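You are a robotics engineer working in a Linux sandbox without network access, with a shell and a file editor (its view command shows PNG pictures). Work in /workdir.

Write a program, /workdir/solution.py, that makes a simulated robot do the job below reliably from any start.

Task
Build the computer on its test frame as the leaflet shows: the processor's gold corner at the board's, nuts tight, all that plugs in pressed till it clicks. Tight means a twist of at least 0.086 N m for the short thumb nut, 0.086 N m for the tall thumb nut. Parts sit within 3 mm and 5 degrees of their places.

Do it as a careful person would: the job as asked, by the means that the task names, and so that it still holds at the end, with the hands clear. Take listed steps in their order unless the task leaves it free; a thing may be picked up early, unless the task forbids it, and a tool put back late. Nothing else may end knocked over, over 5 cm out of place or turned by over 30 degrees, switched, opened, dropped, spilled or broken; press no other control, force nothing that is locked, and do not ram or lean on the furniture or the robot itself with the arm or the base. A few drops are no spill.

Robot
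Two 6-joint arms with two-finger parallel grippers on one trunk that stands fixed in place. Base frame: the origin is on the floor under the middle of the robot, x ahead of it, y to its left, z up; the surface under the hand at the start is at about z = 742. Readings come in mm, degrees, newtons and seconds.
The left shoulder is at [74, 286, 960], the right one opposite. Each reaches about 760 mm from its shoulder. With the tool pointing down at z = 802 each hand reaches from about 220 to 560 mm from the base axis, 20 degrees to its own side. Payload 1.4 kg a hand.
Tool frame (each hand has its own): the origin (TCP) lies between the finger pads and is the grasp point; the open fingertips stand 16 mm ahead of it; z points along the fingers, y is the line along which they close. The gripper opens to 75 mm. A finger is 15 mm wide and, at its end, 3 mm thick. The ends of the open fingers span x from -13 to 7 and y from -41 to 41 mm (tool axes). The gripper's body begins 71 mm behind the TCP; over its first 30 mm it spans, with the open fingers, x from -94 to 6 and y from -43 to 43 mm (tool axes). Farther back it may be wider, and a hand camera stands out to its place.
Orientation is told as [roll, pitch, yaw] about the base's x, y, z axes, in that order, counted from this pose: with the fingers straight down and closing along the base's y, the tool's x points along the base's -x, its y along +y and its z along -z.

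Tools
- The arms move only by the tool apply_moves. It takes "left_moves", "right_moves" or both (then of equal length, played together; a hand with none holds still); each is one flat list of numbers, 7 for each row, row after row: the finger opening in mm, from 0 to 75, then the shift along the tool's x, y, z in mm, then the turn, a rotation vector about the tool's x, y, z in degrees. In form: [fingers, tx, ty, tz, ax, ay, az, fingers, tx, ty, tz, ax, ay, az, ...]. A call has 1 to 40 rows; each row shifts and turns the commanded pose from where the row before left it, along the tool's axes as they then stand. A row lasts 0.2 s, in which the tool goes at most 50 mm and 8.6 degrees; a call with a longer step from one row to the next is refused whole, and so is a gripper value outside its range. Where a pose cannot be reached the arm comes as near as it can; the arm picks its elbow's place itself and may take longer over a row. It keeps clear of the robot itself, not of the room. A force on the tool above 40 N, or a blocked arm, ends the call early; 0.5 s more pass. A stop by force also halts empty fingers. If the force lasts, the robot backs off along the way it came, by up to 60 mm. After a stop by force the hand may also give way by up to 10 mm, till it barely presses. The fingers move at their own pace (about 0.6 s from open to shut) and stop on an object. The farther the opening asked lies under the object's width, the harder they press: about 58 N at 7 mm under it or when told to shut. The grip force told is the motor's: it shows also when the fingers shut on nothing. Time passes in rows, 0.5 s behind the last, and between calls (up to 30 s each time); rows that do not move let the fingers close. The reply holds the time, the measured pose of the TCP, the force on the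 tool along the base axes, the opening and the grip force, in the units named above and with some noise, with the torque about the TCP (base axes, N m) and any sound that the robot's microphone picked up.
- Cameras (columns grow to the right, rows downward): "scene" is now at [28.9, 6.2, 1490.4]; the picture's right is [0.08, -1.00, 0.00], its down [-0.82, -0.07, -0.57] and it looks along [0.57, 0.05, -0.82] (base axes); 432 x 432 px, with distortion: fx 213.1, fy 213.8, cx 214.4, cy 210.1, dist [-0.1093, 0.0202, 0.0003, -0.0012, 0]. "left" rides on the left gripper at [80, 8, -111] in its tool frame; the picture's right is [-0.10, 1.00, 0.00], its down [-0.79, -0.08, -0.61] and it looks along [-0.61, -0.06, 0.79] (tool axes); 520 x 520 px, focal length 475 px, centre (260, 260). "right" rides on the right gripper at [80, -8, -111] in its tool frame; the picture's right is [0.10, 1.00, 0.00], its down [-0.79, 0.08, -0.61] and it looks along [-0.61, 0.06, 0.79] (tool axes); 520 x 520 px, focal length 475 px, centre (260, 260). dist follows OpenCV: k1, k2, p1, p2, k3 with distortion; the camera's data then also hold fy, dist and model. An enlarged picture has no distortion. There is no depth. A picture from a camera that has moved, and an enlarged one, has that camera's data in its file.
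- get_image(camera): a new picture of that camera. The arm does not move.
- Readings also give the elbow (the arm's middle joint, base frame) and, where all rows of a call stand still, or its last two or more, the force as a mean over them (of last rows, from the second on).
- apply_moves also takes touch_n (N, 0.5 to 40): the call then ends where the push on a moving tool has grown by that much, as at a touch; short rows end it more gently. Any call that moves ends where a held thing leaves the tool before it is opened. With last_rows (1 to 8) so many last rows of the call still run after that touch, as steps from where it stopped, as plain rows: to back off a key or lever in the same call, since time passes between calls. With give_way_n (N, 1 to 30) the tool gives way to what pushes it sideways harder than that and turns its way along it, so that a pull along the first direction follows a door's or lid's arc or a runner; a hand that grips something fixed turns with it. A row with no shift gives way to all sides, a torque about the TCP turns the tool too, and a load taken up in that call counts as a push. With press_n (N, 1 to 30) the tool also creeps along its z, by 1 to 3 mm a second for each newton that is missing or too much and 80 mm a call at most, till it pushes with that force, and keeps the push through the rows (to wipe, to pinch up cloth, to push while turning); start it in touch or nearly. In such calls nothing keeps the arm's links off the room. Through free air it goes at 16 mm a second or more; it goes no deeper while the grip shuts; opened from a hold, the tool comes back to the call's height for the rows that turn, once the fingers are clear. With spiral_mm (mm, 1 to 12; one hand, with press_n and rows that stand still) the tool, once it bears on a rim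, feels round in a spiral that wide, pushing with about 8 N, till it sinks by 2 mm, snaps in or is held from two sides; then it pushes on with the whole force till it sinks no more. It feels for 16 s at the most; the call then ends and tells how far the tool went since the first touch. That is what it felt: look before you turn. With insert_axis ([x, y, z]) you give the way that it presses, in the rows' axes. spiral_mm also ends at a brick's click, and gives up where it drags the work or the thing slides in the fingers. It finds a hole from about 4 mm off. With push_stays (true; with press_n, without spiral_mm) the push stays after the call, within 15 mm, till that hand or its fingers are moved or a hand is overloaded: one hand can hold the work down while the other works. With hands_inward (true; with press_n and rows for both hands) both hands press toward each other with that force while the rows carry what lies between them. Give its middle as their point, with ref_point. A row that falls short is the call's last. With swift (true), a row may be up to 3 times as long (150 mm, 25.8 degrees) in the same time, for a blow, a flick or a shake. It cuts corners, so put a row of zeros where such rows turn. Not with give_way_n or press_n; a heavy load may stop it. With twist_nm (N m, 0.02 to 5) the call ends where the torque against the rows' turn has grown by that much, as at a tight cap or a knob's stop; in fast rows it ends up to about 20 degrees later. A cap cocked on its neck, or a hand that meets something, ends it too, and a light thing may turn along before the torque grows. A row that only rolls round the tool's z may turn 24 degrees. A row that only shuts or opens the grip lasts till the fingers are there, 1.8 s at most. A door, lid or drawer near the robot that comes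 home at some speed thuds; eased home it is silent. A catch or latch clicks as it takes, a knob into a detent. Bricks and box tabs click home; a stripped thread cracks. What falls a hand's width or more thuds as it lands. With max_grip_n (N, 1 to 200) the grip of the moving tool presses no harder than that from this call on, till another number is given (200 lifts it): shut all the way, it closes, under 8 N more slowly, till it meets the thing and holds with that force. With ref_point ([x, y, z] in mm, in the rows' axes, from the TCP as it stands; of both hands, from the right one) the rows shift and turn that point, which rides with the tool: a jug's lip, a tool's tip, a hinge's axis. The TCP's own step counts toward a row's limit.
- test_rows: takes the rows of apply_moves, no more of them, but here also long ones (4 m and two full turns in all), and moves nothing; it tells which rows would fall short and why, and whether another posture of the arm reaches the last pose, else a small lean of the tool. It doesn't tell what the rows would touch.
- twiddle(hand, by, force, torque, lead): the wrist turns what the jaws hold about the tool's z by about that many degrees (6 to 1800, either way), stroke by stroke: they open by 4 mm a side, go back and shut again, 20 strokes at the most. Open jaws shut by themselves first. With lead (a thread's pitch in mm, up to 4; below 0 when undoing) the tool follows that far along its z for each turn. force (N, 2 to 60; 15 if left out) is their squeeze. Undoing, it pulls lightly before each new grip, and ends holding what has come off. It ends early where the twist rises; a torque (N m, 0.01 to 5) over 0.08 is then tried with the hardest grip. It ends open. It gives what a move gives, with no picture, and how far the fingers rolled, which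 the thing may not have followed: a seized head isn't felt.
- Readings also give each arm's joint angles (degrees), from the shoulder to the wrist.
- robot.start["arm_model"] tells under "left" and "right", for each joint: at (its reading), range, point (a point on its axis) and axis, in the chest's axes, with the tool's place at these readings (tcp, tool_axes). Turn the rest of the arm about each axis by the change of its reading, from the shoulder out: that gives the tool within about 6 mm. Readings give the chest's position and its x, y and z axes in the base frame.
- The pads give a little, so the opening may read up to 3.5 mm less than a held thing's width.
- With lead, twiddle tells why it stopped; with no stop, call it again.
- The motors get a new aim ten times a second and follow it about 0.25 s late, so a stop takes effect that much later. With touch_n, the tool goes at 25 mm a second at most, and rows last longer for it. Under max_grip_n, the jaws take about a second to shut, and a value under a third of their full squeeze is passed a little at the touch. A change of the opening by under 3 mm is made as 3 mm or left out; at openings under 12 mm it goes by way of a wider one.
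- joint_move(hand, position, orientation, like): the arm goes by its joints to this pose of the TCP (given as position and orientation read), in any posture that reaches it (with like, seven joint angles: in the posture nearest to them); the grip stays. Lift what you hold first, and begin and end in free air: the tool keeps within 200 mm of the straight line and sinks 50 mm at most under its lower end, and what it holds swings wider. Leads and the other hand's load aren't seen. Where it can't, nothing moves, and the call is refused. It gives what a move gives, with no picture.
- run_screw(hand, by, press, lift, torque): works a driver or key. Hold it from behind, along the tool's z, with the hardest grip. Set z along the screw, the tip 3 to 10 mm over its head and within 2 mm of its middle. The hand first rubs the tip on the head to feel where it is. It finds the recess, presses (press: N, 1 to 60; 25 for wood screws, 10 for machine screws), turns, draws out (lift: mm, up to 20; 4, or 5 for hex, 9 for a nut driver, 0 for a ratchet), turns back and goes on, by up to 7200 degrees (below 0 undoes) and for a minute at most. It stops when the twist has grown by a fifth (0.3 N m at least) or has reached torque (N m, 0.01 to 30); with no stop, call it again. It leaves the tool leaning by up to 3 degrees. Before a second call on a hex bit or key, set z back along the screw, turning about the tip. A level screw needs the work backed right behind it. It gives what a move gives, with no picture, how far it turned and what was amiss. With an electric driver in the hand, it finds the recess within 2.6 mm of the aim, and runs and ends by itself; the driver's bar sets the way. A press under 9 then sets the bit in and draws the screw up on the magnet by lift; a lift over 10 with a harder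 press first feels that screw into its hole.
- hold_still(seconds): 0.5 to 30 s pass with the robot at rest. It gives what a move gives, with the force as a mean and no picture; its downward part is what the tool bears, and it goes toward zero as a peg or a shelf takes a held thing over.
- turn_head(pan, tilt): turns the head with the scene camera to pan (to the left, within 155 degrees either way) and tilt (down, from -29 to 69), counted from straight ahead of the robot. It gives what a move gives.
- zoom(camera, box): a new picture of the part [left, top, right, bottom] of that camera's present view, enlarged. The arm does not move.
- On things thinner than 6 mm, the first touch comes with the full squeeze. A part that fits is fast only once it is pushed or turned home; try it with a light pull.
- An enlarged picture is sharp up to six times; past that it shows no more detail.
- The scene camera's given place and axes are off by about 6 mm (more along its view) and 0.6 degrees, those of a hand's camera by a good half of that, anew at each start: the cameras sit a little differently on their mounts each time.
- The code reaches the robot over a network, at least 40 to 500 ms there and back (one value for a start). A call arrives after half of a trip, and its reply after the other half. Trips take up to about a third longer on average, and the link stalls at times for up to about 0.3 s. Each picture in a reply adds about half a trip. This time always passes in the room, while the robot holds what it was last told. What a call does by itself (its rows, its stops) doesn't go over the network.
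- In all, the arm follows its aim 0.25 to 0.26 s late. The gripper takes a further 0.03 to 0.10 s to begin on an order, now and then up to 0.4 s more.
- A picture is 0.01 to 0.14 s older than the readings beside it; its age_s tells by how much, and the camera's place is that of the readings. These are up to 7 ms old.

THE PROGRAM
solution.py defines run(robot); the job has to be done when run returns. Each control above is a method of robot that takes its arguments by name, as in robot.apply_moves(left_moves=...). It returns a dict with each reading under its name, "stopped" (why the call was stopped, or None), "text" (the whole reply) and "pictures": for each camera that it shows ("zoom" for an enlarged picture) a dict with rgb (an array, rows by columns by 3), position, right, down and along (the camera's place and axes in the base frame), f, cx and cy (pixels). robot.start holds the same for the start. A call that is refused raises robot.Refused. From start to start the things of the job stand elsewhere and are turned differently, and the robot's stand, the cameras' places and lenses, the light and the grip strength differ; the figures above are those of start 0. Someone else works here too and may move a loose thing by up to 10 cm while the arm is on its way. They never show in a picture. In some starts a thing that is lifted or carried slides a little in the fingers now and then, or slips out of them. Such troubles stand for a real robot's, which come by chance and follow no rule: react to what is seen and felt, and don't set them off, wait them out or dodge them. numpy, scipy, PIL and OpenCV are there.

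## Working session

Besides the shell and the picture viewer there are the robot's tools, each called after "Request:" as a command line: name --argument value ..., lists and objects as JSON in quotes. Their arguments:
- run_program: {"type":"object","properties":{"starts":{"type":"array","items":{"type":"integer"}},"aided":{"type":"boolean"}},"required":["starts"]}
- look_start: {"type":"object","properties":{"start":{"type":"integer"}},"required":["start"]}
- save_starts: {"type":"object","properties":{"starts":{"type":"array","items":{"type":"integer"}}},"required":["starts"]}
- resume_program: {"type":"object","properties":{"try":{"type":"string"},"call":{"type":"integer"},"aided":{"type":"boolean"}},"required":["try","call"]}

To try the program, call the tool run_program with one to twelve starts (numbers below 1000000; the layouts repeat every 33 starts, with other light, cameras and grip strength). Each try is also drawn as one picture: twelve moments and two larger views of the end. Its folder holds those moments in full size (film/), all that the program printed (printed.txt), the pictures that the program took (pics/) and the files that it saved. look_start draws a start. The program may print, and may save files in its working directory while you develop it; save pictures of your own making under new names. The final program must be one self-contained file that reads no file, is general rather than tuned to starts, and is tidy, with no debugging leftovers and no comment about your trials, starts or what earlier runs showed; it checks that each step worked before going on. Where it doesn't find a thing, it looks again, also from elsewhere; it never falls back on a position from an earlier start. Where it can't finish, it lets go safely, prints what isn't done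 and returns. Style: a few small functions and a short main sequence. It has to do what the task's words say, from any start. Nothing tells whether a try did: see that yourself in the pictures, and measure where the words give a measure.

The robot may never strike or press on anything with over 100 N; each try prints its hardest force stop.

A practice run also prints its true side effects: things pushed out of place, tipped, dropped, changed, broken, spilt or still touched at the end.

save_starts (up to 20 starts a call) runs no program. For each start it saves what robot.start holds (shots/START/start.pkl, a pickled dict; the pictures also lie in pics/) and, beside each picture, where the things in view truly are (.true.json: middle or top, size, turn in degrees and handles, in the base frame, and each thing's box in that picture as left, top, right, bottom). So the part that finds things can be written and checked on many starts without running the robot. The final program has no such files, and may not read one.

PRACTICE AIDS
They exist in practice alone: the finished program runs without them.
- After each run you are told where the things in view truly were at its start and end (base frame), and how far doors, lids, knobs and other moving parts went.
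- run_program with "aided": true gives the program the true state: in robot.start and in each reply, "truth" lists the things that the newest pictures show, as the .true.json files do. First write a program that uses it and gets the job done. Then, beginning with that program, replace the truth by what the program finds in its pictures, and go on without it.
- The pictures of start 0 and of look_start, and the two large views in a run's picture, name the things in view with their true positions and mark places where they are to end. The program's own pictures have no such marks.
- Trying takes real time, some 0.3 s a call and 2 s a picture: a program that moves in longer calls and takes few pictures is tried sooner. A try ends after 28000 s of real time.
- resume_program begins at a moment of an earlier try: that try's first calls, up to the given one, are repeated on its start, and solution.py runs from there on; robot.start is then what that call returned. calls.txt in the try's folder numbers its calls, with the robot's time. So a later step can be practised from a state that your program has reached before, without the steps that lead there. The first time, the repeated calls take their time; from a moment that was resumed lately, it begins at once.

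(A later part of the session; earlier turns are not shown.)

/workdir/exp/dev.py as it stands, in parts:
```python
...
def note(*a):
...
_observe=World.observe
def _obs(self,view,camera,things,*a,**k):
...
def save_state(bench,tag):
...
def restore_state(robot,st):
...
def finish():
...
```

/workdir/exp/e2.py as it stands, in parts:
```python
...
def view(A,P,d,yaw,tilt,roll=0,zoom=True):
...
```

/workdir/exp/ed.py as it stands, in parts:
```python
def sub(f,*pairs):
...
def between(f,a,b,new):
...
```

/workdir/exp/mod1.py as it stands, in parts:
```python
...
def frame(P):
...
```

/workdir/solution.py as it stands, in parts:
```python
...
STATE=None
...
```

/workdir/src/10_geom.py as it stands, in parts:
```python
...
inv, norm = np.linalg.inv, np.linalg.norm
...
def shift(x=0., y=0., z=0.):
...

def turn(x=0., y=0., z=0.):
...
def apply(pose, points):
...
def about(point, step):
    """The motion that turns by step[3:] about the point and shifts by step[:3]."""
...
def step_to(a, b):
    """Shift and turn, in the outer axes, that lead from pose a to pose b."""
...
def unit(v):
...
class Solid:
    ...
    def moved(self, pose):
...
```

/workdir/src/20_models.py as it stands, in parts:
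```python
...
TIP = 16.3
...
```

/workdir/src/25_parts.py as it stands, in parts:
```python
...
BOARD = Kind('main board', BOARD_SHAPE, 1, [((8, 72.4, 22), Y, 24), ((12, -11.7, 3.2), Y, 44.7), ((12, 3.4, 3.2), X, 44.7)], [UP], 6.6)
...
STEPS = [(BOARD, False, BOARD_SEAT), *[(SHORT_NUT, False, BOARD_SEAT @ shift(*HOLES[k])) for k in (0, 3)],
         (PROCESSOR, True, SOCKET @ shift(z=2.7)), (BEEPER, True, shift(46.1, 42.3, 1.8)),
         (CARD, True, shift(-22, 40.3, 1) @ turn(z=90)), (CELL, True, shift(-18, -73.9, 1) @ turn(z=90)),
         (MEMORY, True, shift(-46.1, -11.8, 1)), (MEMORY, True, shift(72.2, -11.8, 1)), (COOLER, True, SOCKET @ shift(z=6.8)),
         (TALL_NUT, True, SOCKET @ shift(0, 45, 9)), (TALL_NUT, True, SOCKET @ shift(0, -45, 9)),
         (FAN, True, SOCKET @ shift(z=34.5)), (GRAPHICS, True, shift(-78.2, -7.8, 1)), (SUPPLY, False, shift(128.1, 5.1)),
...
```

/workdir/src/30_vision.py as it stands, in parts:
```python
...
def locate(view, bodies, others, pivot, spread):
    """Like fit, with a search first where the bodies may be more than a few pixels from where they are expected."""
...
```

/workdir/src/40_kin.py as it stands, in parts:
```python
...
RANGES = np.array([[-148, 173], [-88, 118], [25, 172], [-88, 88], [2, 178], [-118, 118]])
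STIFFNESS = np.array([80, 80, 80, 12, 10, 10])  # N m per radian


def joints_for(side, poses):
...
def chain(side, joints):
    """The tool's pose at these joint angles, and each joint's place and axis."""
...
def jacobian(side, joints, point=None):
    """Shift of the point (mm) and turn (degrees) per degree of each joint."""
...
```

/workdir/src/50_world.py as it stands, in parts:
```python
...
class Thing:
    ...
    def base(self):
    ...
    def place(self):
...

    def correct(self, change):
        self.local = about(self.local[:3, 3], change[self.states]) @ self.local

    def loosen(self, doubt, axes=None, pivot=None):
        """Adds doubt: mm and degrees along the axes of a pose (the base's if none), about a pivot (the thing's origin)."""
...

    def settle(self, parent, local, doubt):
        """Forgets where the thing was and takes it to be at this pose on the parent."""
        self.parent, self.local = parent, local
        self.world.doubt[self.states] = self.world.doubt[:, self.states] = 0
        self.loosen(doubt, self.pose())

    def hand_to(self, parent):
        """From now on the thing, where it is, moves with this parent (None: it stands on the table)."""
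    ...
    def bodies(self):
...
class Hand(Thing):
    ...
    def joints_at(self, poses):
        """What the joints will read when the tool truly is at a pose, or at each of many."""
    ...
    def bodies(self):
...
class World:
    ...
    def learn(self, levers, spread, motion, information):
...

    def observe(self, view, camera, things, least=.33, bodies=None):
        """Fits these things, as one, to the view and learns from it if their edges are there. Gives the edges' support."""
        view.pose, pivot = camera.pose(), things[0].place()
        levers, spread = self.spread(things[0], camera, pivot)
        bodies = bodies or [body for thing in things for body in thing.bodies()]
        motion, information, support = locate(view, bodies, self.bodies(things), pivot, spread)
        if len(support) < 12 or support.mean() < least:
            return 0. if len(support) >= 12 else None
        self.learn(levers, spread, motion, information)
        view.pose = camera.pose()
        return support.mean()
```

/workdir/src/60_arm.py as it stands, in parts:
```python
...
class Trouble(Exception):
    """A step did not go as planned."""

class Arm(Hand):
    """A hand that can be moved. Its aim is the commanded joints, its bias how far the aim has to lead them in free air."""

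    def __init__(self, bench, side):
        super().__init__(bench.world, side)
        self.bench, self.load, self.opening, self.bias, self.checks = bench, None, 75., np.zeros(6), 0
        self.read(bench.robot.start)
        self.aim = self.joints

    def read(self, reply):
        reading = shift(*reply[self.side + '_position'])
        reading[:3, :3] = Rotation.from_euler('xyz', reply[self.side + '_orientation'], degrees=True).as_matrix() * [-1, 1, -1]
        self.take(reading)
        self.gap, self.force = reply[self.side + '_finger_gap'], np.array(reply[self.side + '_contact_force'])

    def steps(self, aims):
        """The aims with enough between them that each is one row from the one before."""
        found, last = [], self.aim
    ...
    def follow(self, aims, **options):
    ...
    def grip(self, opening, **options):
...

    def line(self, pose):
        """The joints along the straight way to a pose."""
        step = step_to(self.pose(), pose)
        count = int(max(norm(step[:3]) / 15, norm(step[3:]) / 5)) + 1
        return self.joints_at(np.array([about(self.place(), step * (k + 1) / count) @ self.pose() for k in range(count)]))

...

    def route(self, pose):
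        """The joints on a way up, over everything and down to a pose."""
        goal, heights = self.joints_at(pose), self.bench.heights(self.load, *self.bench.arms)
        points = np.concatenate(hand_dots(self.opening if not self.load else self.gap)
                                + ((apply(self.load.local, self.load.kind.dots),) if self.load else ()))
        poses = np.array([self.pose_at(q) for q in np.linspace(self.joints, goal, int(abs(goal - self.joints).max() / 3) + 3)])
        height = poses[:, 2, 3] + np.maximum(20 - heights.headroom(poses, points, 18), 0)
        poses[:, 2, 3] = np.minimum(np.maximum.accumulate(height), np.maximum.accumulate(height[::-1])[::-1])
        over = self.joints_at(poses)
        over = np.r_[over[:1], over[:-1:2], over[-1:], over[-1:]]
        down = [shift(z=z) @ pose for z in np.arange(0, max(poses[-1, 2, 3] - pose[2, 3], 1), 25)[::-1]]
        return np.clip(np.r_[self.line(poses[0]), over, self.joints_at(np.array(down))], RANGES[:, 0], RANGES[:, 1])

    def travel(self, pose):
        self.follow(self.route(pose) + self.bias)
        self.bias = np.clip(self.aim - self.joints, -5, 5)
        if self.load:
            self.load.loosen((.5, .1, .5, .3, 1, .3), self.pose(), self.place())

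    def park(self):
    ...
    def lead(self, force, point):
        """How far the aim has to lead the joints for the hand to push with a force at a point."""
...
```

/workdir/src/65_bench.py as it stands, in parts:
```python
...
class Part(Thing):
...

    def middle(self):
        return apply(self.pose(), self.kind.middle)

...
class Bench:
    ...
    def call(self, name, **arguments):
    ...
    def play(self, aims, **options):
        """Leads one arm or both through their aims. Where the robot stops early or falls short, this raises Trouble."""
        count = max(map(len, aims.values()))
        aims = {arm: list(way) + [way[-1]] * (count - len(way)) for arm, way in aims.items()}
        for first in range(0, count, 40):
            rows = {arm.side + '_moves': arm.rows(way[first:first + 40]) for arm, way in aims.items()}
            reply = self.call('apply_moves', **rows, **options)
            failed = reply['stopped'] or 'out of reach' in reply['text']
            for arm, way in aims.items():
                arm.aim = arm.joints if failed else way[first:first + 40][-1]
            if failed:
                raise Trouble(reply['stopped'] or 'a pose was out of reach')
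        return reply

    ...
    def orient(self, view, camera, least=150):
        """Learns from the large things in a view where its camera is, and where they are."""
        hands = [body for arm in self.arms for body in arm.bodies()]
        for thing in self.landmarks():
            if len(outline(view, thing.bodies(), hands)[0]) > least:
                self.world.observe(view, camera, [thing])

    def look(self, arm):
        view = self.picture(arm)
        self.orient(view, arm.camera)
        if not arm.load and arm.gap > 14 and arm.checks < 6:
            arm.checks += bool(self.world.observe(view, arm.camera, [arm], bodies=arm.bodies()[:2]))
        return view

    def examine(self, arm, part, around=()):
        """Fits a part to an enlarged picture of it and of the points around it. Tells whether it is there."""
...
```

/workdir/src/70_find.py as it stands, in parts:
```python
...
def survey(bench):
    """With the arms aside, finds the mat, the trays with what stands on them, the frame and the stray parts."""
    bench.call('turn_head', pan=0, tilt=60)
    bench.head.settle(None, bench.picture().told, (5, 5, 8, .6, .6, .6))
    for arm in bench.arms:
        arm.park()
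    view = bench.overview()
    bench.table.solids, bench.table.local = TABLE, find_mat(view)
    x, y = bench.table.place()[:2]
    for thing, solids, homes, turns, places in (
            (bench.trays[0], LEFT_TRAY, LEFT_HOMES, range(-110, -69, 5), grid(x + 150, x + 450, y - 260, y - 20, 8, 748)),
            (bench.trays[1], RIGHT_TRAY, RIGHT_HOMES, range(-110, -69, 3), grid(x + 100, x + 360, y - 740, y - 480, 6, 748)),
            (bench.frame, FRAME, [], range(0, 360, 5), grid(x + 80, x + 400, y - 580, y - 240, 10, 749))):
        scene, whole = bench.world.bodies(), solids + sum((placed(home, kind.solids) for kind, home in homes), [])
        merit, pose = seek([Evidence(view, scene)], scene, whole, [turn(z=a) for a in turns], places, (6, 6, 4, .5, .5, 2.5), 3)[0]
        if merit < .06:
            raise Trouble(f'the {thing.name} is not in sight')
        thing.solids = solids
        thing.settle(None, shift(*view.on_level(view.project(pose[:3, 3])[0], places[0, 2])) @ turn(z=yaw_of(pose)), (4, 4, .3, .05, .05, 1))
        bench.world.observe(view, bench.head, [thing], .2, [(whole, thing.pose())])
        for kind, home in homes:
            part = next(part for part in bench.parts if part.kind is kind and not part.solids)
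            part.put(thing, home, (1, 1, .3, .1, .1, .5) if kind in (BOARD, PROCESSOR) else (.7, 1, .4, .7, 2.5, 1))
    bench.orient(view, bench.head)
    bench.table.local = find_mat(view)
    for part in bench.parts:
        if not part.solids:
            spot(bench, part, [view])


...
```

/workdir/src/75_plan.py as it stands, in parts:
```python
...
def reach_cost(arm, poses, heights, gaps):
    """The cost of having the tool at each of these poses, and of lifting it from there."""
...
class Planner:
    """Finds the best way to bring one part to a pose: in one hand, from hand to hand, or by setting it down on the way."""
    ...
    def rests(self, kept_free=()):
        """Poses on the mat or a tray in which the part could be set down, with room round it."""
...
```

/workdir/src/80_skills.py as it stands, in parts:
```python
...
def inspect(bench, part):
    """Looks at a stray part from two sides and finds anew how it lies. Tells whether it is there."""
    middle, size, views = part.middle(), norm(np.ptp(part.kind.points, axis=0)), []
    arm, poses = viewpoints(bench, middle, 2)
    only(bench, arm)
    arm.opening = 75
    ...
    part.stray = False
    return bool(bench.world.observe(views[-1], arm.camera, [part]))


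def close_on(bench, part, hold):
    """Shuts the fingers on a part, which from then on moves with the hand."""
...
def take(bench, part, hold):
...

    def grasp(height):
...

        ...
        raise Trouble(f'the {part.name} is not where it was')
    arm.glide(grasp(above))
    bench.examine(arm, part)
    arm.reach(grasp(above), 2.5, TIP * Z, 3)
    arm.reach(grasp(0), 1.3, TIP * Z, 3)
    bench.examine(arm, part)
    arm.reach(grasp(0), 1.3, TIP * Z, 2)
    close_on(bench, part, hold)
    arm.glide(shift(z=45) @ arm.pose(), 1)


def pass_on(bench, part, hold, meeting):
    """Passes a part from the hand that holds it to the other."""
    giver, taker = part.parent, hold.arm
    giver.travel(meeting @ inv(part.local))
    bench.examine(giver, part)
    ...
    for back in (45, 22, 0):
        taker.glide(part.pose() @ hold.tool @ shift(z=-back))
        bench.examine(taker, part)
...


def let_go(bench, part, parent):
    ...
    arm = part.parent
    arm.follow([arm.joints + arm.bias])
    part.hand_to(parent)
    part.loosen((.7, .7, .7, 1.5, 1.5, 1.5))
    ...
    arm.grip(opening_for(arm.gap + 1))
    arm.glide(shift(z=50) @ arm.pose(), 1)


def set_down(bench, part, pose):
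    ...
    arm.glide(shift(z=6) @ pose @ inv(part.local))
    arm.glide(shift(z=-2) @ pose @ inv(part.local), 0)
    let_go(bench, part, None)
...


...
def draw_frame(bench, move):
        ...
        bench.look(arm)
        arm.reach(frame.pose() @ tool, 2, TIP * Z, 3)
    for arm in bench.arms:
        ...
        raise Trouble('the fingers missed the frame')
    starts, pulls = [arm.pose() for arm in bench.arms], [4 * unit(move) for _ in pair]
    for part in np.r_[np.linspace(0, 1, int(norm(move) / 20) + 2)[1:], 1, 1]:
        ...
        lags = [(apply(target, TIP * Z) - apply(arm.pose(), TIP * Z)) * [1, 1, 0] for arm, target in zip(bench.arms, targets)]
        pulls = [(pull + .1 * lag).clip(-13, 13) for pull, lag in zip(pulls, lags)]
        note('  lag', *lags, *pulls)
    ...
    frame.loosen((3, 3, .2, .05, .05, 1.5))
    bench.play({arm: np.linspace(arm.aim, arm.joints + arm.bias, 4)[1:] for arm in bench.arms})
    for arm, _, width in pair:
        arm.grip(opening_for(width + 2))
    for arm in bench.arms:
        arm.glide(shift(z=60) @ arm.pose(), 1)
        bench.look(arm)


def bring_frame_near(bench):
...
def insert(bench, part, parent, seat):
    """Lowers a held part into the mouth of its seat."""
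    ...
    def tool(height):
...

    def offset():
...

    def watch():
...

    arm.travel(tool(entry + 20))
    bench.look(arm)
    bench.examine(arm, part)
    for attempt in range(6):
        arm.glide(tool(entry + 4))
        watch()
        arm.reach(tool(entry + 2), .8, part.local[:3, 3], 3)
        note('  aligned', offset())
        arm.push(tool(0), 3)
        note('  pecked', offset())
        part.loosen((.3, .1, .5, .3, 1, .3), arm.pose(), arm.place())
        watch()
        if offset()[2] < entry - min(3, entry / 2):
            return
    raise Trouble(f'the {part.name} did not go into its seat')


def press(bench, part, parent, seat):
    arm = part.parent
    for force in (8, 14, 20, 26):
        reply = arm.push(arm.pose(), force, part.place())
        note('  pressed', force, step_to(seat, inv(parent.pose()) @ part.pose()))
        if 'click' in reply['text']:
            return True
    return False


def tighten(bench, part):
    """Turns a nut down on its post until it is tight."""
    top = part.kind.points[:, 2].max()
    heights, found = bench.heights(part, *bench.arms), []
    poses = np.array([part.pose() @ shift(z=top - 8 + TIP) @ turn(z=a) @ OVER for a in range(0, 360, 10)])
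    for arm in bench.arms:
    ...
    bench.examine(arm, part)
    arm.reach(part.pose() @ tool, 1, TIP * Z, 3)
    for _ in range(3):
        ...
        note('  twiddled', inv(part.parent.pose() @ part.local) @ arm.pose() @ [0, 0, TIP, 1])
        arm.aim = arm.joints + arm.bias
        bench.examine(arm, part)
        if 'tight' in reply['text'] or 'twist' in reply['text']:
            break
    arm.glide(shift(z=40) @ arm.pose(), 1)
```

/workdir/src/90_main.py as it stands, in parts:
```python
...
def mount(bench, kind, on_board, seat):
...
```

```bash
cd /workdir && cat exp/dev.py exp/build.py exp/r2.py exp/tr.sh exp/show.py exp/ed.py exp/fake.py; ls exp runs
```

```text
# ================= development shim (not part of the final program)
import pickle, time, traceback, base64, zlib, io, sys
np.set_printoptions(precision=1, suppress=True, linewidth=250)
class DEV: calls=0; seen=[]; trace=open('trace.txt','w'); now=0; truth={}; bench=None
def note(*a):
    print('%d t%.0f'%(DEV.calls,DEV.now),*[round(x,2) if isinstance(x,float) else x for x in a],file=DEV.trace,flush=True)
_call=Bench.call
def _logged(self,name,**k):
    DEV.calls+=1; r=_call(self,name,**k); DEV.now=r.get('time_s',DEV.now)
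    if 'left_position' in r:
        extra=[l for l in r['text'].split('\n') if l and not l.startswith(('time_s','left_','right_','chest','head'))]
        arms=[a for a in self.arms if a.side+'_moves' in k or k.get('hand')==a.side]
        note('   .',name[:5],*['%s n%d p%s F%s g%.1f d%s'%(a.side[0],len(k.get(a.side+'_moves',[]))//7,a.place(),a.force,a.gap,a.aim-a.joints) if 0 else '%s n%d p%s F%s g%.1f'%(a.side[0],len(k.get(a.side+'_moves',[]))//7,a.place(),a.force,a.gap) for a in arms],*extra)
    for t in r.get('truth') or []: DEV.truth.setdefault(t['name'],[]).append((DEV.calls,t))
    return r
Bench.call=_logged
_picture=Bench.picture
def _pic(self,*a,**k):
    v=_picture(self,*a,**k); v.call=DEV.calls; return v
Bench.picture=_pic
_observe=World.observe
def _obs(self,view,camera,things,*a,**k):
    before=inv(camera.pose())@things[0].pose(); t=time.time(); s=_observe(self,view,camera,things,*a,**k)
    after=inv(camera.pose())@things[0].pose(); step=step_to(camera.pose()@before,camera.pose()@after)
    note('   ~',getattr(view,'call',0),things[0].name,s if s is None else round(float(s),2),step,'%.1fs'%(time.time()-t))
    DEV.seen.append(dict(call=getattr(view,'call',0),name=things[0].name,support=s,camera=camera.pose(),poses=[(t.name,t.pose()) for t in self.things if t.solids],hands=[(t.pose(),t.gap) for t in self.things if isinstance(t,Hand)],pose=things[0].pose()))
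    return s
World.observe=_obs
def save_state(bench,tag):
    th=bench.world.things; ix={id(t):i for i,t in enumerate(th)}
    st=dict(calls=DEV.calls,doubt=bench.world.doubt,lenses={n:{k:v for k,v in l.items() if k!='rgb'} for n,l in bench.lenses.items()},
        things=[{k:(('T',ix[id(v)]) if isinstance(v,Thing) else v) for k,v in vars(t).items() if k not in('world','bench','kind','solids','states')}|{'has':bool(t.solids)} for t in th],
        extra={k:v for k,v in vars(bench).items() if isinstance(v,(int,float,str,bool))})
    pickle.dump(st,open('state_%s.pkl'%tag,'wb')); note('STATE',tag)
def restore_state(robot,st):
    robot.start.setdefault('pictures',{}); bench=Bench(robot); th=bench.world.things; bench.lenses=st['lenses']; bench.world.doubt=st['doubt'].copy(); DEV.calls=st['calls']; vars(bench).update(st['extra'])
    shapes={'table':TABLE,'frame':FRAME,'left tray':LEFT_TRAY,'right tray':RIGHT_TRAY,'chest':CHEST}
    for t,d in zip(th,st['things']):
        for k,v in d.items():
            if k=='has': t.solids=(t.kind.solids if isinstance(t,Part) else shapes[t.name]) if v else None
            else: setattr(t,k,th[v[1]] if isinstance(v,tuple) and v[0]=='T' else v)
    return bench
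def finish():
    pickle.dump(dict(seen=DEV.seen,truth=DEV.truth),open('seen.pkl','wb'))
# build.py script.py [run tag]  -> solution.py (dev build; with a saved state embedded for resume)
import sys,glob,base64,zlib,pickle
s=''.join(open(f).read() for f in sorted(glob.glob('/workdir/src/[0-9]*.py')))
if len(sys.argv)>1:
    s+=open('/workdir/exp/dev.py').read()+'\nSTATE=None\n'
    if len(sys.argv)>2:
        raw=open(f'/workdir/runs/{sys.argv[2]}/state_{sys.argv[3]}.pkl','rb').read(); print('resume at call',pickle.loads(raw)['calls'])
        s+='STATE=pickle.loads(zlib.decompress(base64.b64decode(%r))); TAG=%r\n'%(base64.b64encode(zlib.compress(raw)).decode(),sys.argv[3])
    s+=open(sys.argv[1]).read()
compile(s,'solution.py','exec'); open('/workdir/solution.py','w').write(s)
def trials(bench,part,parent,seat):
    arm,entry=part.parent,part.kind.entry; rng=np.random.default_rng(1)
    tool=lambda h,o=(0,0): parent.pose()@shift(*o,h)@seat@inv(part.local)
    offset=lambda: step_to(seat,inv(parent.pose())@part.pose())[:3]
    watch=lambda: bench.examine(arm,part,apply(parent.pose()@seat,grid(-25,26,-25,26,50)))
    arm.travel(tool(entry+20)); bench.look(arm); bench.examine(arm,part); arm.glide(tool(entry+4)); watch()
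    save_state(bench,'hover')
    def wiggle(N,L,r,circles):
        q=arm.joints_at(tool(3,o))+arm.bias; p=part.place(); Ji=inv(jacobian(arm.side,arm.joints,p))[:,:3]; rows=[q,q+arm.lead(-N*Z,p)]
        n=6*circles
        for k in range(n):
            a=np.radians(65*k); v=np.array([np.cos(a),np.sin(a),0]); g=min(1,.4+k/(n*.6))
            rows.append(q+arm.lead(-N*Z+L*g*v,p)+Ji@v*r*g+.35*np.clip(Ji@v/.05,-1,1))
        rows.append(q+arm.lead(-N*Z,p))
        arm.follow(rows)
    for t in range(32):
        S=t%4; a=rng.uniform(0,7); o=np.array([np.cos(a),np.sin(a)])*[0,1,0,2,0,1.5,1,2][t//4]
        watch(); arm.reach(tool(entry+2,o),.9,part.local[:3,3],3); a0=offset(); bias=arm.bias.copy()
        try:
            if S==0: arm.glide(tool(1,o),0)
            if S==1: wiggle(2,1.2,1.5,2)
            if S==2: wiggle(3,2.5,2.5,3)
            if S==3:
                arm.glide(tool(5,o),0)
                bench.call('apply_moves',**{arm.side+'_moves':[0]*7},press_n=3,spiral_mm=3,insert_axis=[float(v) for v in arm.pose()[:3,:3].T@-Z]); arm.aim=arm.joints+arm.bias
        except Trouble as e: note('trouble',e)
        a1=offset(); watch(); note('T',S,norm(o).round(1),a0,a1,offset(),'IN' if offset()[2]<5.3 else '')
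        arm.glide(shift(z=10)@arm.pose(),1); part.loosen((.3,.1,.3,.3,1,.3),arm.pose(),arm.place()); arm.glide(tool(entry+4))
_insert=insert
def insert(bench,part,parent,seat):
    if part.kind is SHORT_NUT: trials(bench,part,parent,seat)
    _insert(bench,part,parent,seat)
def run(robot):
    try:
        bench=Bench(robot); survey(bench); save_state(bench,'s')
        bring_frame_near(bench)
        for i,step in enumerate(STEPS[:2]):
            note('STEP',i,step[0].name); save_state(bench,str(i))
            mount(bench,*step)
    except Exception:
        print(traceback.format_exc()[-500:])
    finish()
# tr.sh run [from] [to] [level]   level 0: notes only, 1: + moves, 2: + fits
awk -v a=${2:-0} -v b=${3:-99999} -v l=${4:-0} '$1>=a && $1<=b { if ($3=="~" && l<2 && !($0 ~ / 0\.0 \[/ && l==1)) next; if ($3=="." && l<1 && $0 !~ /stop|ound|reach|twid/) next; print }' /workdir/runs/$1/trace.txt | sed -e "s/ [a-z]* joints allow[^]]*]//g; s/\[ */[/g; s/  */ /g; s/\. / /g; s/\.\]/]/g; s/ \]/]/g; s/-0 /0 /g; s/ apply//; s/np\.[a-z]*64//g" | cut -c1-${W:-200}
# show.py run cols size call[n] ...   (n = no marks)
exec(open('/workdir/exp/v.py').read())
run,cols,size=sys.argv[1],int(sys.argv[2]),int(sys.argv[3])
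if os.path.exists('/tmp/m.png'): os.remove('/tmp/m.png')
def one(c):
    r=run
    if ':' in c: r,c=c.split(':')
    return shot(r,int(c.rstrip('n')),size=size,marks=not c.endswith('n'))
sheet([one(c) for c in sys.argv[4:]],cols)
def sub(f,*pairs):
    s=open('/workdir/src/'+f).read()
    for a,b in zip(pairs[::2],pairs[1::2]):
        assert a in s,(f,a); s=s.replace(a,b)
    open('/workdir/src/'+f,'w').write(s)
def between(f,a,b,new):
    s=open('/workdir/src/'+f).read(); i=s.index(a); j=s.index(b,i+1) if b else len(s)
    open('/workdir/src/'+f,'w').write(s[:i]+new+s[j:])
def truth(s):
    out={}
    for n in('scene','left','right'):
        for t in json.load(open(f'/workdir/shots/{s}/pics/000_{n}.true.json'))['things']:
            l=out.setdefault(t['name'],[])
            if not any(norm(np.array(t['centre'])-u['centre'])<3 for u in l): l.append(t)
    return out
def surveyed(s):
    R=pickle.load(open(f'/workdir/runs/006_start{s}/survey.pkl','rb')); pics=[r['pictures']['zoom'] for r in R[1:]]
    class Fake:
        start=globals()['start'](s)
        def turn_head(self,**k): return {}
        def get_image(self,camera): return R[0]
    b=Bench(Fake())
    for a in b.arms:
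        a.take(shift(150,520*SIDE[a.side],1000)@turn(z=40*SIDE[a.side])@OVER); a.aim=a.joints
    def ov(): b.view=mosaic(pics,b.head.pose()); return b.view
    b.overview=ov; survey(b); return b
def laid(s):
    L=pickle.load(open(f'/workdir/exp/lay{s}.pkl','rb'))
    class Fake: start=globals()['start'](s)
    b=Bench(Fake())
    for a in b.arms:
        a.take(shift(150,520*SIDE[a.side],1000)@turn(z=40*SIDE[a.side])@OVER); a.aim=a.joints
    for t,sol,P in zip((b.table,b.frame,*b.trays),(TABLE,FRAME,LEFT_TRAY,RIGHT_TRAY),(L['table'],L['frame'],*L['trays'])): t.solids=sol; t.local=P
    for i,(p,P) in enumerate(zip(b.parts,L['parts'])):
        if P is not None: p.put(None,P,(1,)*6,stray=i>=12)
    return b
exp:
base.py
build.py
dev.py
e1.py
e2.py
e3.py
e4.py
e5.py
e6.py
ed.py
fake.py
fing.pkl
lay0.pkl
lay1.pkl
lay10.pkl
lay11.pkl
lay2.pkl
lay3.pkl
lay4.pkl
lay5.pkl
lay6.pkl
lay7.pkl
lay8.pkl
lay9.pkl
ltray.pkl
mod1.py
mod2.py
par.sh
poses.pkl
r1.py
r2.py
rtray.pkl
scam.pkl
show.py
t_plan.py
t_survey.py
t_survey.sh
tr.sh
u.py
v.py

runs:
002_start1
003_start0
004_start0
005_start0
006_start0
006_start1
006_start10
006_start11
006_start2
006_start3
006_start4
006_start5
006_start6
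006_start7
006_start8
006_start9
007_start0
008_start0
009_start2
010_start4
011_start4
012_start0
012_start4
013_start0
014_start0
014_start2
015_start0
015_start7
015_start9
```

View /workdir/start0/pics/000_scene.png

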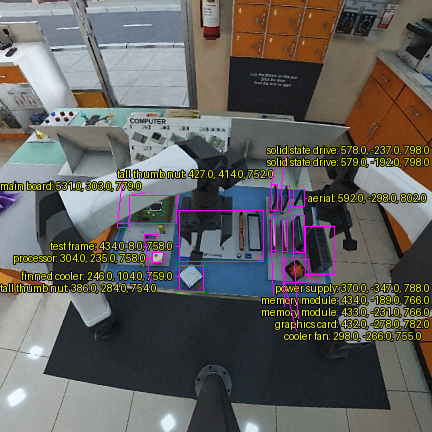

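```bash
cd /workdir && ls runs/015_start0 runs/015_start0/film | head -40; cat exp/v.py; cat exp/t_plan.py
```

```text
runs/015_start0:
calls.txt
film
film.png
pics
printed.txt
seen.pkl
solution.py
state_0.pkl
state_1.pkl
state_hover.pkl
state_s.pkl
trace.txt

runs/015_start0/film:
00_0s.png
01_49s.png
02_70s.png
03_97s.png
04_116s.png
05_152s.png
06_192s.png
07_258s.png
08_308s.png
09_391s.png
10_467s.png
11_557s.png
# offline helpers on top of the src files
import sys,pickle,glob,time,json,os
sys.path.insert(0,'/workdir/exp')
for _f in sorted(glob.glob('/workdir/src/[1-8]*.py')): exec(compile(open(_f).read(),_f,'exec'))
np.set_printoptions(precision=2,suppress=True,linewidth=200)
def load(run): return pickle.load(open(f'/workdir/runs/{run}/log.pkl','rb'))
def start(s): return pickle.load(open(f'/workdir/shots/{s}/start.pkl','rb'))
def pose_rpy(p,o):
    M=shift(*p); M[:3,:3]=Rotation.from_euler('xyz',o,degrees=True).as_matrix()@np.diag([-1.,1,-1]); return M
def logviews(run):
    out=[]
    for i,e in enumerate(load(run)):
        if e['name'] in('get_image','zoom') and e['args']['camera']!='scene':
            v=View(list(e['r']['pictures'].values())[0]); v.side=e['args']['camera']; s=e['state']; v.raw=list(e['r']['pictures'].values())[0]['rgb']
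            v.gap=s[v.side+'_finger_gap']; v.q=np.array(s[v.side+'_joint angles'])[[0,1,3,4,5,6]]; v.i=i; v.zoomed=e['name']=='zoom'; v.run=run
            v.key=(run,out[-1].key[1] if v.zoomed else i); out.append(v)
    return out
def synth(v,scene,step=1):
    u=np.stack(np.meshgrid(np.arange(0,v.size[0],step),np.arange(0,v.size[1],step)),-1).astype(float)
    return cast(v,scene,u.reshape(-1,2))[2].reshape(u.shape[0],-1,3).clip(0,255).astype(np.uint8)
def draw(v,bodies,others=(),k=2,flip=True,crop=None,gamma=.75,spacing=4,size=None):
    im=getattr(v,'raw',v.rgb); im=(255*(np.float32(im)/255)**gamma).astype(np.uint8)[...,::-1]
    p=v.project(outline(v,bodies,others,spacing)[0])[0] if bodies else np.zeros((0,2))
    x0,y0,w=0,0,int(v.size[0])
    if crop is not None:
        c,w=crop; x0,y0=[int(np.clip(a-w/2,0,n-w)) for a,n in zip(c,v.size)]
    if size: k=size/w
    im=np.ascontiguousarray(im[y0:y0+w,x0:x0+w]); im=cv2.resize(im,(int(round(im.shape[1]*k)),int(round(im.shape[0]*k))),interpolation=cv2.INTER_CUBIC)
    for q in (p-[x0,y0]+.5)*k-.5: cv2.circle(im,tuple(int(a*16) for a in q),12,(255,0,255),-1,cv2.LINE_AA,4)
    return np.ascontiguousarray(im[::-1,::-1]) if flip else im
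def sheet(ims,cols,path='/tmp/m.png'):
    ims=list(ims)
    while len(ims)%cols: ims.append(ims[0]*0)
    cv2.imwrite(path,np.vstack([np.hstack(ims[i:i+cols]) for i in range(0,len(ims),cols)]))
class Light:
    def __init__(s,points,colour): s.points=np.array(points,float); s.colour=colour
    def moved(s,pose): return Light(apply(pose,s.points),s.colour)
def light(build,*a):
    global Solid
    keep,Solid=Solid,Light
    try: return build(*a)
    finally: Solid=keep
def adjust(build,P,sig,views,bodies_of,group_of,group_pose,group_sig,reaches=(6,4,3,3),others_of=lambda v:[],spacing=5):
    """build(P)->dict name->solids; bodies_of(v)->[(name,pose)] in the group frame; v.pose = group_pose[g] @ v.base"""
    names=[k for k in P if sig(k)>0]; P0=dict(P); P=dict(P); G=sorted(set(map(group_of,views))); n=len(names); tot={g:np.zeros(6) for g in G}
    for reach in reaches:
        M=build(P); pts={k:np.concatenate([s.points for s in m]) for k,m in M.items()}
        D={k:np.zeros(p.shape+(n,)) for k,p in pts.items()}; E={}
        for j,nm in enumerate(names):
            for k,m in light(build,{**P,nm:P[nm]+.01}).items(): D[k][...,j]=(np.concatenate([s.points for s in m])-pts[k])/.01
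        for k,m in M.items(): E[k]=np.concatenate([s.edges+o for s,o in zip(m,np.cumsum([0]+[len(s.points) for s in m]))])
        data=[]
        for v in views:
            g=group_of(v); v.pose=group_pose[g]@v.base; bl=bodies_of(v)
            for bi,(k,pose) in enumerate(bl):
                p,nr,col,kn=outline(v,[(M[k],pose)],[(M[a],b) for j,(a,b) in enumerate(bl) if j!=bi]+others_of(v),spacing)
                if len(p)<3: continue
                l=apply(inv(pose),p); A,B=pts[k][E[k][:,0]],pts[k][E[k][:,1]]; d=B-A
                t=(((l[:,None]-A)*d).sum(2)/(d*d).sum(1)).clip(0,1); e=norm(A+t[...,None]*d-l[:,None],axis=2).argmin(1); t=t[np.arange(len(e)),e][:,None,None]
                dp=(1-t)*D[k][E[k][e,0]]+t*D[k][E[k][e,1]]
                s=slopes(v,p,nr,v.pose[:3,3]); off,q=edge_evidence(v,v.project(p)[0],nr,col,kn,reach)
                data.append((G.index(g),np.c_[np.einsum('ni,nij->nj',s[:,:3]@pose[:3,:3],dp),-s],off,q))
        x=np.zeros(n+6*len(G)); pr=np.r_[[1/sig(k)**2 for k in names],np.tile(1/np.square(group_sig),len(G))]; x0=np.r_[[P[k]-P0[k] for k in names],np.concatenate([tot[g] for g in G])]
        for width in np.geomspace(reach*.6,1,5):
            H=np.diag(pr); b=-pr*x0; sup=[]
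            for gi,J,off,q in data:
                ix=np.r_[:n,n+6*gi:n+6*gi+6]; w=q/(1+((off-(J@x[ix])[:,None])/width)**2)**2; be=w.argmax(1); r=np.arange(len(be)); w=w[r,be]
                W=J.T*w/(width**2*max(2,len(w)/80)); H[np.ix_(ix,ix)]+=W@J; b[ix]+=W@off[r,be]; sup.append(w)
            x=np.linalg.solve(H,b)
        for j,k in enumerate(names): P[k]+=x[j]
        done=set()
        for v in views:
            g=group_of(v)
            if g in done: continue
            done.add(g); i=G.index(g); s=x[n+6*i:n+6*i+6]; group_pose[g]=about(v.pose[:3,3],s)@group_pose[g]; tot[g]+=s
        print('support %.3f'%np.concatenate(sup).mean(),end=' ')
    for v in views: v.pose=group_pose[group_of(v)]@v.base
    sd=np.sqrt(np.diag(inv(H))[:n]); print('\n'+' '.join('%s=%.2f(%.2f)'%(k,P[k],s) for k,s in zip(names,sd)))
    return P,tot
def rectify(views,M,xr,yr,s,grid=20,z=0):
    Xg,Yg=np.meshgrid(np.arange(xr[0],xr[1],1/s),np.arange(yr[1],yr[0],-1/s)); P=apply(M,np.stack([Xg,Yg,Xg*0+z],-1)); st=[]
    for v in views:
        u,d=v.project(P); m=v.shows(u)&(d>30)&(d<450)
        if hasattr(v,'hand'):
            k=cv2.dilate((synth(v,v.hand,4)[...,0]>0).astype(np.uint8),np.ones((7,7))); m&=read_at(k,u/4)==0
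        im=read_at(v.rgb,u); im[~m]=np.nan; st.append(im)
    import warnings; warnings.simplefilter('ignore'); can=np.nan_to_num(np.nanmedian(st,0)).astype(np.uint8)[...,::-1].copy()
    for x in np.arange(np.ceil(xr[0]/grid)*grid,xr[1],grid):
        cv2.putText(can,'%d'%x,(int((x-xr[0])*s)-10,12),0,.4,(0,0,255),1)
        for y in np.arange(np.ceil(yr[0]/grid)*grid,yr[1],grid): cv2.circle(can,(int(round((x-xr[0])*s)),int(round((yr[1]-y)*s))),1,(255,0,255),-1)
    for y in np.arange(np.ceil(yr[0]/grid)*grid,yr[1],grid): cv2.putText(can,'%d'%y,(0,int((yr[1]-y)*s)+4),0,.4,(0,0,255),1)
    return can
def plot(series,w=900,h=170,title=''):
    im=np.full((h,w,3),255,np.uint8); series=[np.asarray(s,float) for s in series]; lo,hi=min(s.min() for s in series),max(s.max() for s in series); n=max(map(len,series))
    for s,c in zip(series,[(200,0,0),(0,0,220),(0,150,0),(0,0,0),(200,0,200),(0,160,200)]):
        p=np.c_[40+np.arange(len(s))*(w-45)/max(n-1,1),h-8-(s-lo)/(hi-lo+1e-9)*(h-16)]; cv2.polylines(im,[np.int32(p*16)],False,c,1,cv2.LINE_AA,4)
    cv2.putText(im,'%.1f %s'%(hi,title),(0,14),0,.45,(0,0,0),1); cv2.putText(im,'%.1f'%lo,(0,h-4),0,.45,(0,0,0),1); im[-1]=150; return im
def seen(run): return pickle.load(open(f'/workdir/runs/{run}/seen.pkl','rb'))
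SHAPES={k.name:k.solids for k,_,_ in STEPS}|{'table':TABLE,'frame':FRAME,'left tray':LEFT_TRAY,'right tray':RIGHT_TRAY,'chest':CHEST}
def viewat(run,call):
    C=[int(l.split()[0]) for l in open(f'/workdir/runs/{run}/calls.txt') if l.split()[-1] in('zoom','get_image')]
    F=sorted(glob.glob(f'/workdir/runs/{run}/pics/*.png'),key=lambda f:int(os.path.basename(f).split('_')[0]))
    f=F[C.index(call)-len(C)]; j=json.load(open(f[:-4]+'.json')); j=j.get('camera',j) if isinstance(j.get('camera'),dict) else j
    rgb=cv2.imread(f)[...,::-1]; v=View({**j,'rgb':rgb}); v.raw=rgb; return v
def shot(run,call,names=None,size=520,crop=None,marks=True):
    v=viewat(run,call); e=[e for e in seen(run)['seen'] if e['call']==call]
    if not e or not marks: return draw(v,[],size=size,crop=crop)
    e=e[-1]; v.pose=e['camera']; hands=[b for P,g in e['hands'] for b in gripper(P,g)]
    B=[(SHAPES[n],P) for n,P in e['poses'] if n not in('table','chest') and (names is None or n in names)]; O=[(SHAPES[n],P) for n,P in e['poses'] if names is not None and n not in names]
    im=draw(v,B+(hands if names is None else []),O+(hands if names is not None else []),size=size,crop=crop,spacing=6); cv2.putText(im,str(call),(4,16),0,.55,(0,255,255),2); return im
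exec(open('exp/v.py').read()); exec(open('exp/fake.py').read())
for s in map(int,sys.argv[1:]):
    b=laid(s); F=best_place(b); out='%d: '%s
    for p in b.parts:
        if p.solids: p.level()
    for kind,onb,seat in STEPS:
        ps=[p for p in b.parts if p.kind is kind and not p.fitted]; p=ps[0]
        old=b.frame.local; b.frame.local=F; goal=(b.board if onb else b.frame).pose()@seat
        if p.solids:
            t=time.time(); out+=kind.name.split()[0][:4]
            for n in range(3):
                try: w=Planner(b,p).first_leg(goal)
                except Trouble: out+=' XX'; break
                out+=' %s%.1f(%d,%d)'%(''.join(h.arm.side[0] for h in w.holds),w.cost,180-tilt_of(p.pose()@w.holds[0].tool),180-tilt_of(w.goal@w.holds[-1].tool))
                if norm(w.goal[:3,3]-goal[:3,3])<1: break
                p.local=w.goal; p.level(); out+='>t%d'%tilt_of(w.goal)
            out+=(' %.0fs'%(time.time()-t) if time.time()-t>3 else '')+'| '
        p.put(None,goal,(1,)*6); p.fitted=True
    print(out,flush=True)
```

```bash
cd /workdir && cat > /tmp/e.py <<'EOF'
exec(open('/workdir/exp/ed.py').read())
sub('40_kin.py','''STIFFNESS = np.array([80, 80, 80, 12, 10, 10])  # N m per radian
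''','''STIFFNESS = np.array([80, 80, 80, 12, 10, 10])  # N m per radian
DRAG = np.array([.13, .38, .14, .08, .27, .15])  # degrees by which friction holds each joint back
''')
between('60_arm.py','class Arm','    def read','''class Arm(Hand):
    """A hand that can be moved. Its aim, the commanded joints, has to lead the joints by a bias and by their drag."""

    def __init__(self, bench, side):
        super().__init__(bench.world, side)
        self.bench, self.load, self.opening, self.checks, self.adrift = bench, None, 75., 0, False
        self.read(bench.robot.start)
        self.aim, self.bias, self.drag, self.vague = self.joints, np.zeros(6), np.zeros(6), 9.

''')
between('60_arm.py','    def line','    def route','''    def line(self, *poses):
        """The joints along the straight ways from pose to pose."""
        found = [self.pose()]
        for pose in poses:
            start, step = found[-1], step_to(found[-1], pose)
            count = int(max(norm(step[:3]) / 15, norm(step[3:]) / 5)) + 1
            found += [about(start[:3, 3], step * (k + 1) / count) @ start for k in range(count)]
        return self.joints_at(np.array(found[1:]))

    def move(self, way, free):
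        """Leads the joints along a way and, if it ends in free air, learns the bias from where they stop."""
        aims, start = [], self.place()
        for last, joints in zip([self.joints, *way], way):
            self.drag = np.where(abs(joints - last) > .03, DRAG * np.sign(joints - last), self.drag)
            aims.append(joints + self.bias + self.drag)
        self.follow(aims)
        self.vague += .05 + (norm(self.place() - start) / 70) ** 2
        if free:
            self.vague /= self.vague + 1
            self.bias += self.vague * (np.clip(self.aim - self.drag - self.joints, -9, 9) - self.bias)

    def glide(self, *poses, free=True):
        self.move(self.line(*poses), free)

    def reach(self, pose, within, free=True):
        """Glides to a pose, again if the fingertips are not within so many mm of their place."""
        for _ in range(3):
            if norm(apply(pose, TIP * Z) - apply(self.pose(), TIP * Z)) > within:
                self.glide(pose, free=free)

    def lift(self, height):
        """Goes straight up, also with a new load, and there sets the robot's commanded pose anew if it may be off."""
        goal = shift(z=height) @ self.pose()
        for _ in range(4):
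            self.vague += 9
            self.glide(goal)
            if self.place()[2] > goal[2, 3] - 8:
                break
        else:
            raise Trouble(f'the {self.side} hand is caught')
        if self.adrift:
            pose = chain(self.side, self.aim)[0]
            angles = Rotation.from_matrix(pose[:3, :3] * [-1, 1, -1]).as_euler('xyz', degrees=True)
            self.bench.call('joint_move', hand=self.side, position=pose[:3, 3].tolist(), orientation=angles.tolist(),
                            like=np.insert(self.aim, 2, 0).tolist())
            self.bias, self.adrift = self.aim - self.drag - self.joints, False

    def push(self, pose, force, point):
        """Pushes with a force at a point, as if the hand were to stay in this pose."""
        return self.follow(np.linspace(self.aim, self.joints_at(pose) + self.bias + self.lead(force, point), 5)[1:])

''')
sub('60_arm.py','''        self.follow(self.route(pose) + self.bias)
        self.bias = np.clip(self.aim - self.joints, -5, 5)
''','''        self.vague += 2
        self.move(self.route(pose), True)
''')
sub('65_bench.py','''                arm.aim = arm.joints if failed else way[first:first + 40][-1]
''','''                arm.aim, arm.adrift = (arm.joints, True) if failed else (way[first:first + 40][-1], arm.adrift)
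''')
sub('50_world.py','''    def settle(self,''','''    def unsettle(self):
        """Allows for a push or a slip that has moved the thing."""
        if isinstance(self.parent, Hand):
            self.loosen((3, .3, 3, 1, 8, 1), self.base(), self.parent.place())
        elif self.parent:
            self.parent.unsettle()
        else:
            self.loosen((5, 5, .2, .05, .05, 2))

    def settle(self,''','''    def correct(self, change):
        self.errors +=''','''    def unsettle(self):
        play = slice(self.states.stop - 6, self.states.stop)
        self.world.doubt[play, play] += np.diag(self.PLAY * 2) ** 2

    def correct(self, change):
        self.errors +=''')
between('50_world.py','    def observe',None,'''    def observe(self, view, camera, thing, least=.33, bodies=None):
        """Fits a thing to the view and learns from it if its edges are there; if they are few, it tries again with more doubt.

        Gives the edges' support: 0 if it is too poor, None if too little of the thing is in sight."""
        view.pose, pivot, tries = camera.pose(), thing.place(), []
        for handicap in (1, .85):
            levers, spread = self.spread(thing, camera, pivot)
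            motion, information, support = locate(view, bodies or thing.bodies(), self.bodies([thing]), pivot, spread)
            merit = support.mean() if len(support) >= 12 else -1
            tries.append((merit * handicap, merit, self.doubt.copy(), (levers, spread, motion, information)))
            if not 0 <= merit < .55:
                break
            thing.unsettle()
            if camera.parent:
                camera.parent.unsettle()
        _, merit, self.doubt, found = max(tries, key=lambda t: t[0])
        if merit < least:
            self.doubt = tries[0][2]
            return 0. if merit >= 0 else None
        self.learn(*found)
        view.pose = camera.pose()
        return merit
''')
sub('65_bench.py','camera, [thing])','camera, thing)','arm.camera, [arm], bodies','arm.camera, arm, bodies','camera, [part]))','camera, part))',
'''    def middle(self):''','''    def unsettle(self):
        super().unsettle()
        if not isinstance(self.parent, Hand) and self.kind is not BOARD:
            self.loosen((2, 2, 1.5, 4, 4, 4))

    def middle(self):''')
sub('70_find.py','bench.head, [thing], .2','bench.head, thing, .2')
sub('80_skills.py','arm.camera, [part]))','arm.camera, part))')
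between('80_skills.py','''    arm.glide(grasp(above))
''','def pass_on','''    arm.glide(grasp(above))
    bench.examine(arm, part)
    arm.reach(grasp(above), 2.5)
    arm.glide(grasp(0), free=False)
    bench.examine(arm, part)
    arm.reach(grasp(0), 1.5, free=False)
    note('  grasp off', step_to(grasp(0), arm.pose()))
    close_on(bench, part, hold)
    before = jacobian(arm.side, arm.joints) @ arm.bias
    arm.lift(45)
    note('  sag', jacobian(arm.side, arm.joints) @ arm.bias - before, jacobian(arm.side, arm.joints) @ arm.lead(Z, part.middle()) * 10)


''')
sub('80_skills.py','1.3, TIP * Z, 3)\n    close_on','1.5, free=False)\n    note("  pass off", step_to(part.pose() @ hold.tool, taker.pose()))\n    close_on',
'taker.glide(part.pose() @ hold.tool @ shift(z=-back))','taker.glide(part.pose() @ hold.tool @ shift(z=-back), free=back > 0)',
'''    arm.follow([arm.joints + arm.bias])
''','''    arm.push(arm.pose(), -Z, part.place())
''','arm.glide(shift(z=50) @ arm.pose(), 1)','arm.lift(50)',
'arm.glide(shift(z=-2) @ pose @ inv(part.local), 0)','arm.glide(shift(z=-3) @ pose @ inv(part.local), free=False)',
'arm.reach(frame.pose() @ tool, 2, TIP * Z, 3)','arm.reach(frame.pose() @ tool, 2, free=False)',
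'4 * unit(move)','6 * unit(move)','pull + .1 * lag','pull + .05 * lag',
'''    bench.play({arm: np.linspace(arm.aim, arm.joints + arm.bias, 4)[1:] for arm in bench.arms})
    for arm, _, width in pair:
''','''    for arm, _, width in pair:
        arm.push(arm.pose(), 0 * Z, None)
''','arm.glide(shift(z=60) @ arm.pose(), 1)','arm.lift(60)')
between('80_skills.py','''    arm.travel(tool(entry + 20))''','def tighten','''    arm.travel(tool(entry + 20))
    bench.look(arm)
    bench.examine(arm, part)
    for attempt in range(24):
        if attempt % 4 == 0:
            arm.glide(tool(entry + 4))
            watch()
            arm.reach(tool(entry + 3), 2)
        aside = apply(turn(z=137.5 * attempt), .3 * attempt ** .5 * X)
        over, under = (shift(*aside) @ tool(entry + height) for height in (2.5, -6))
        arm.glide(over, over, under, free=False)
        note('  pecked', offset())
        part.loosen((.1, .05, .2, .1, .5, .1), arm.pose(), arm.place())
        parent.loosen((.2, .2, 0, 0, 0, .05))
        if offset()[2] < entry - min(2.5, entry / 2):
            watch()
            if offset()[2] < entry - min(2.5, entry / 2):
                return
    raise Trouble(f'the {part.name} did not go into its seat')


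def press(bench, part, parent, seat):
    arm = part.parent
    for force in (5, 10, 15, 20, 25, 30):
        reply = arm.push(parent.pose() @ seat @ inv(part.local), -force * Z, part.place())
        note('  pressed', force, step_to(seat, inv(parent.pose()) @ part.pose()), arm.force)
        if 'click' in reply['text']:
            return True
    return False


''')
sub('80_skills.py','arm.reach(part.pose() @ tool, 1, TIP * Z, 3)','arm.reach(part.pose() @ tool, 1.2, free=False)','arm.glide(shift(z=40) @ arm.pose(), 1)','arm.lift(40)',
'arm.aim = arm.joints + arm.bias\n','arm.aim, arm.adrift = arm.joints + arm.bias, True\n')
sub('../exp/dev.py','def _obs(self,view,camera,things,*a,**k):\n','def _obs(self,view,camera,thing,*a,**k):\n    things=[thing]\n','_observe(self,view,camera,things,*a,**k)','_observe(self,view,camera,thing,*a,**k)')
EOF
python /tmp/e.py && cat > exp/r3.py <<'EOF'
def run(robot):
    try:
        if STATE: bench=restore_state(robot,STATE); first=int(TAG)
        else:
            bench=Bench(robot); survey(bench); save_state(bench,'s'); first=0
            bring_frame_near(bench)
        for i,step in list(enumerate(STEPS))[first:]:
            note('STEP',i,step[0].name); save_state(bench,str(i))
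            try: mount(bench,*step)
            except Trouble as e:
                note('FAILED',i,e); print(i,str(e)[:70])
                if i==0: break
                part=next((p for p in bench.parts if p.kind is step[0] and not p.fitted),None)
                for arm in bench.arms:
                    if arm.load:
                        p=arm.load; arm.lift(30)
                        if arm.gap>1:
                            pl=Planner(bench,p); R=[r for r in pl.rests() for r in r@p.kind.turns]
                            c=reach_cost(arm,np.array(R)@inv(p.local),pl.heights,[arm.gap+10])
                            if np.isfinite(c.min()): set_down(bench,p,R[c.argmin()])
                            else: arm.park(); arm.grip(75); arm.load=None; p.hand_to(None); p.solids=None
                        else: arm.load=None; p.hand_to(None); p.solids=None
                    arm.grip(max(arm.gap,25)); arm.lift(20)
                if part and not any(isinstance(x,str) and 'turn' in x for x in e.args): part.fitted=True
                bench.call('get_image',camera='scene')
            finish()
    except Exception:
        print(traceback.format_exc()[-600:])
    finish()
EOF
python exp/build.py exp/r3.py && echo ok
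```

```text
ok
```

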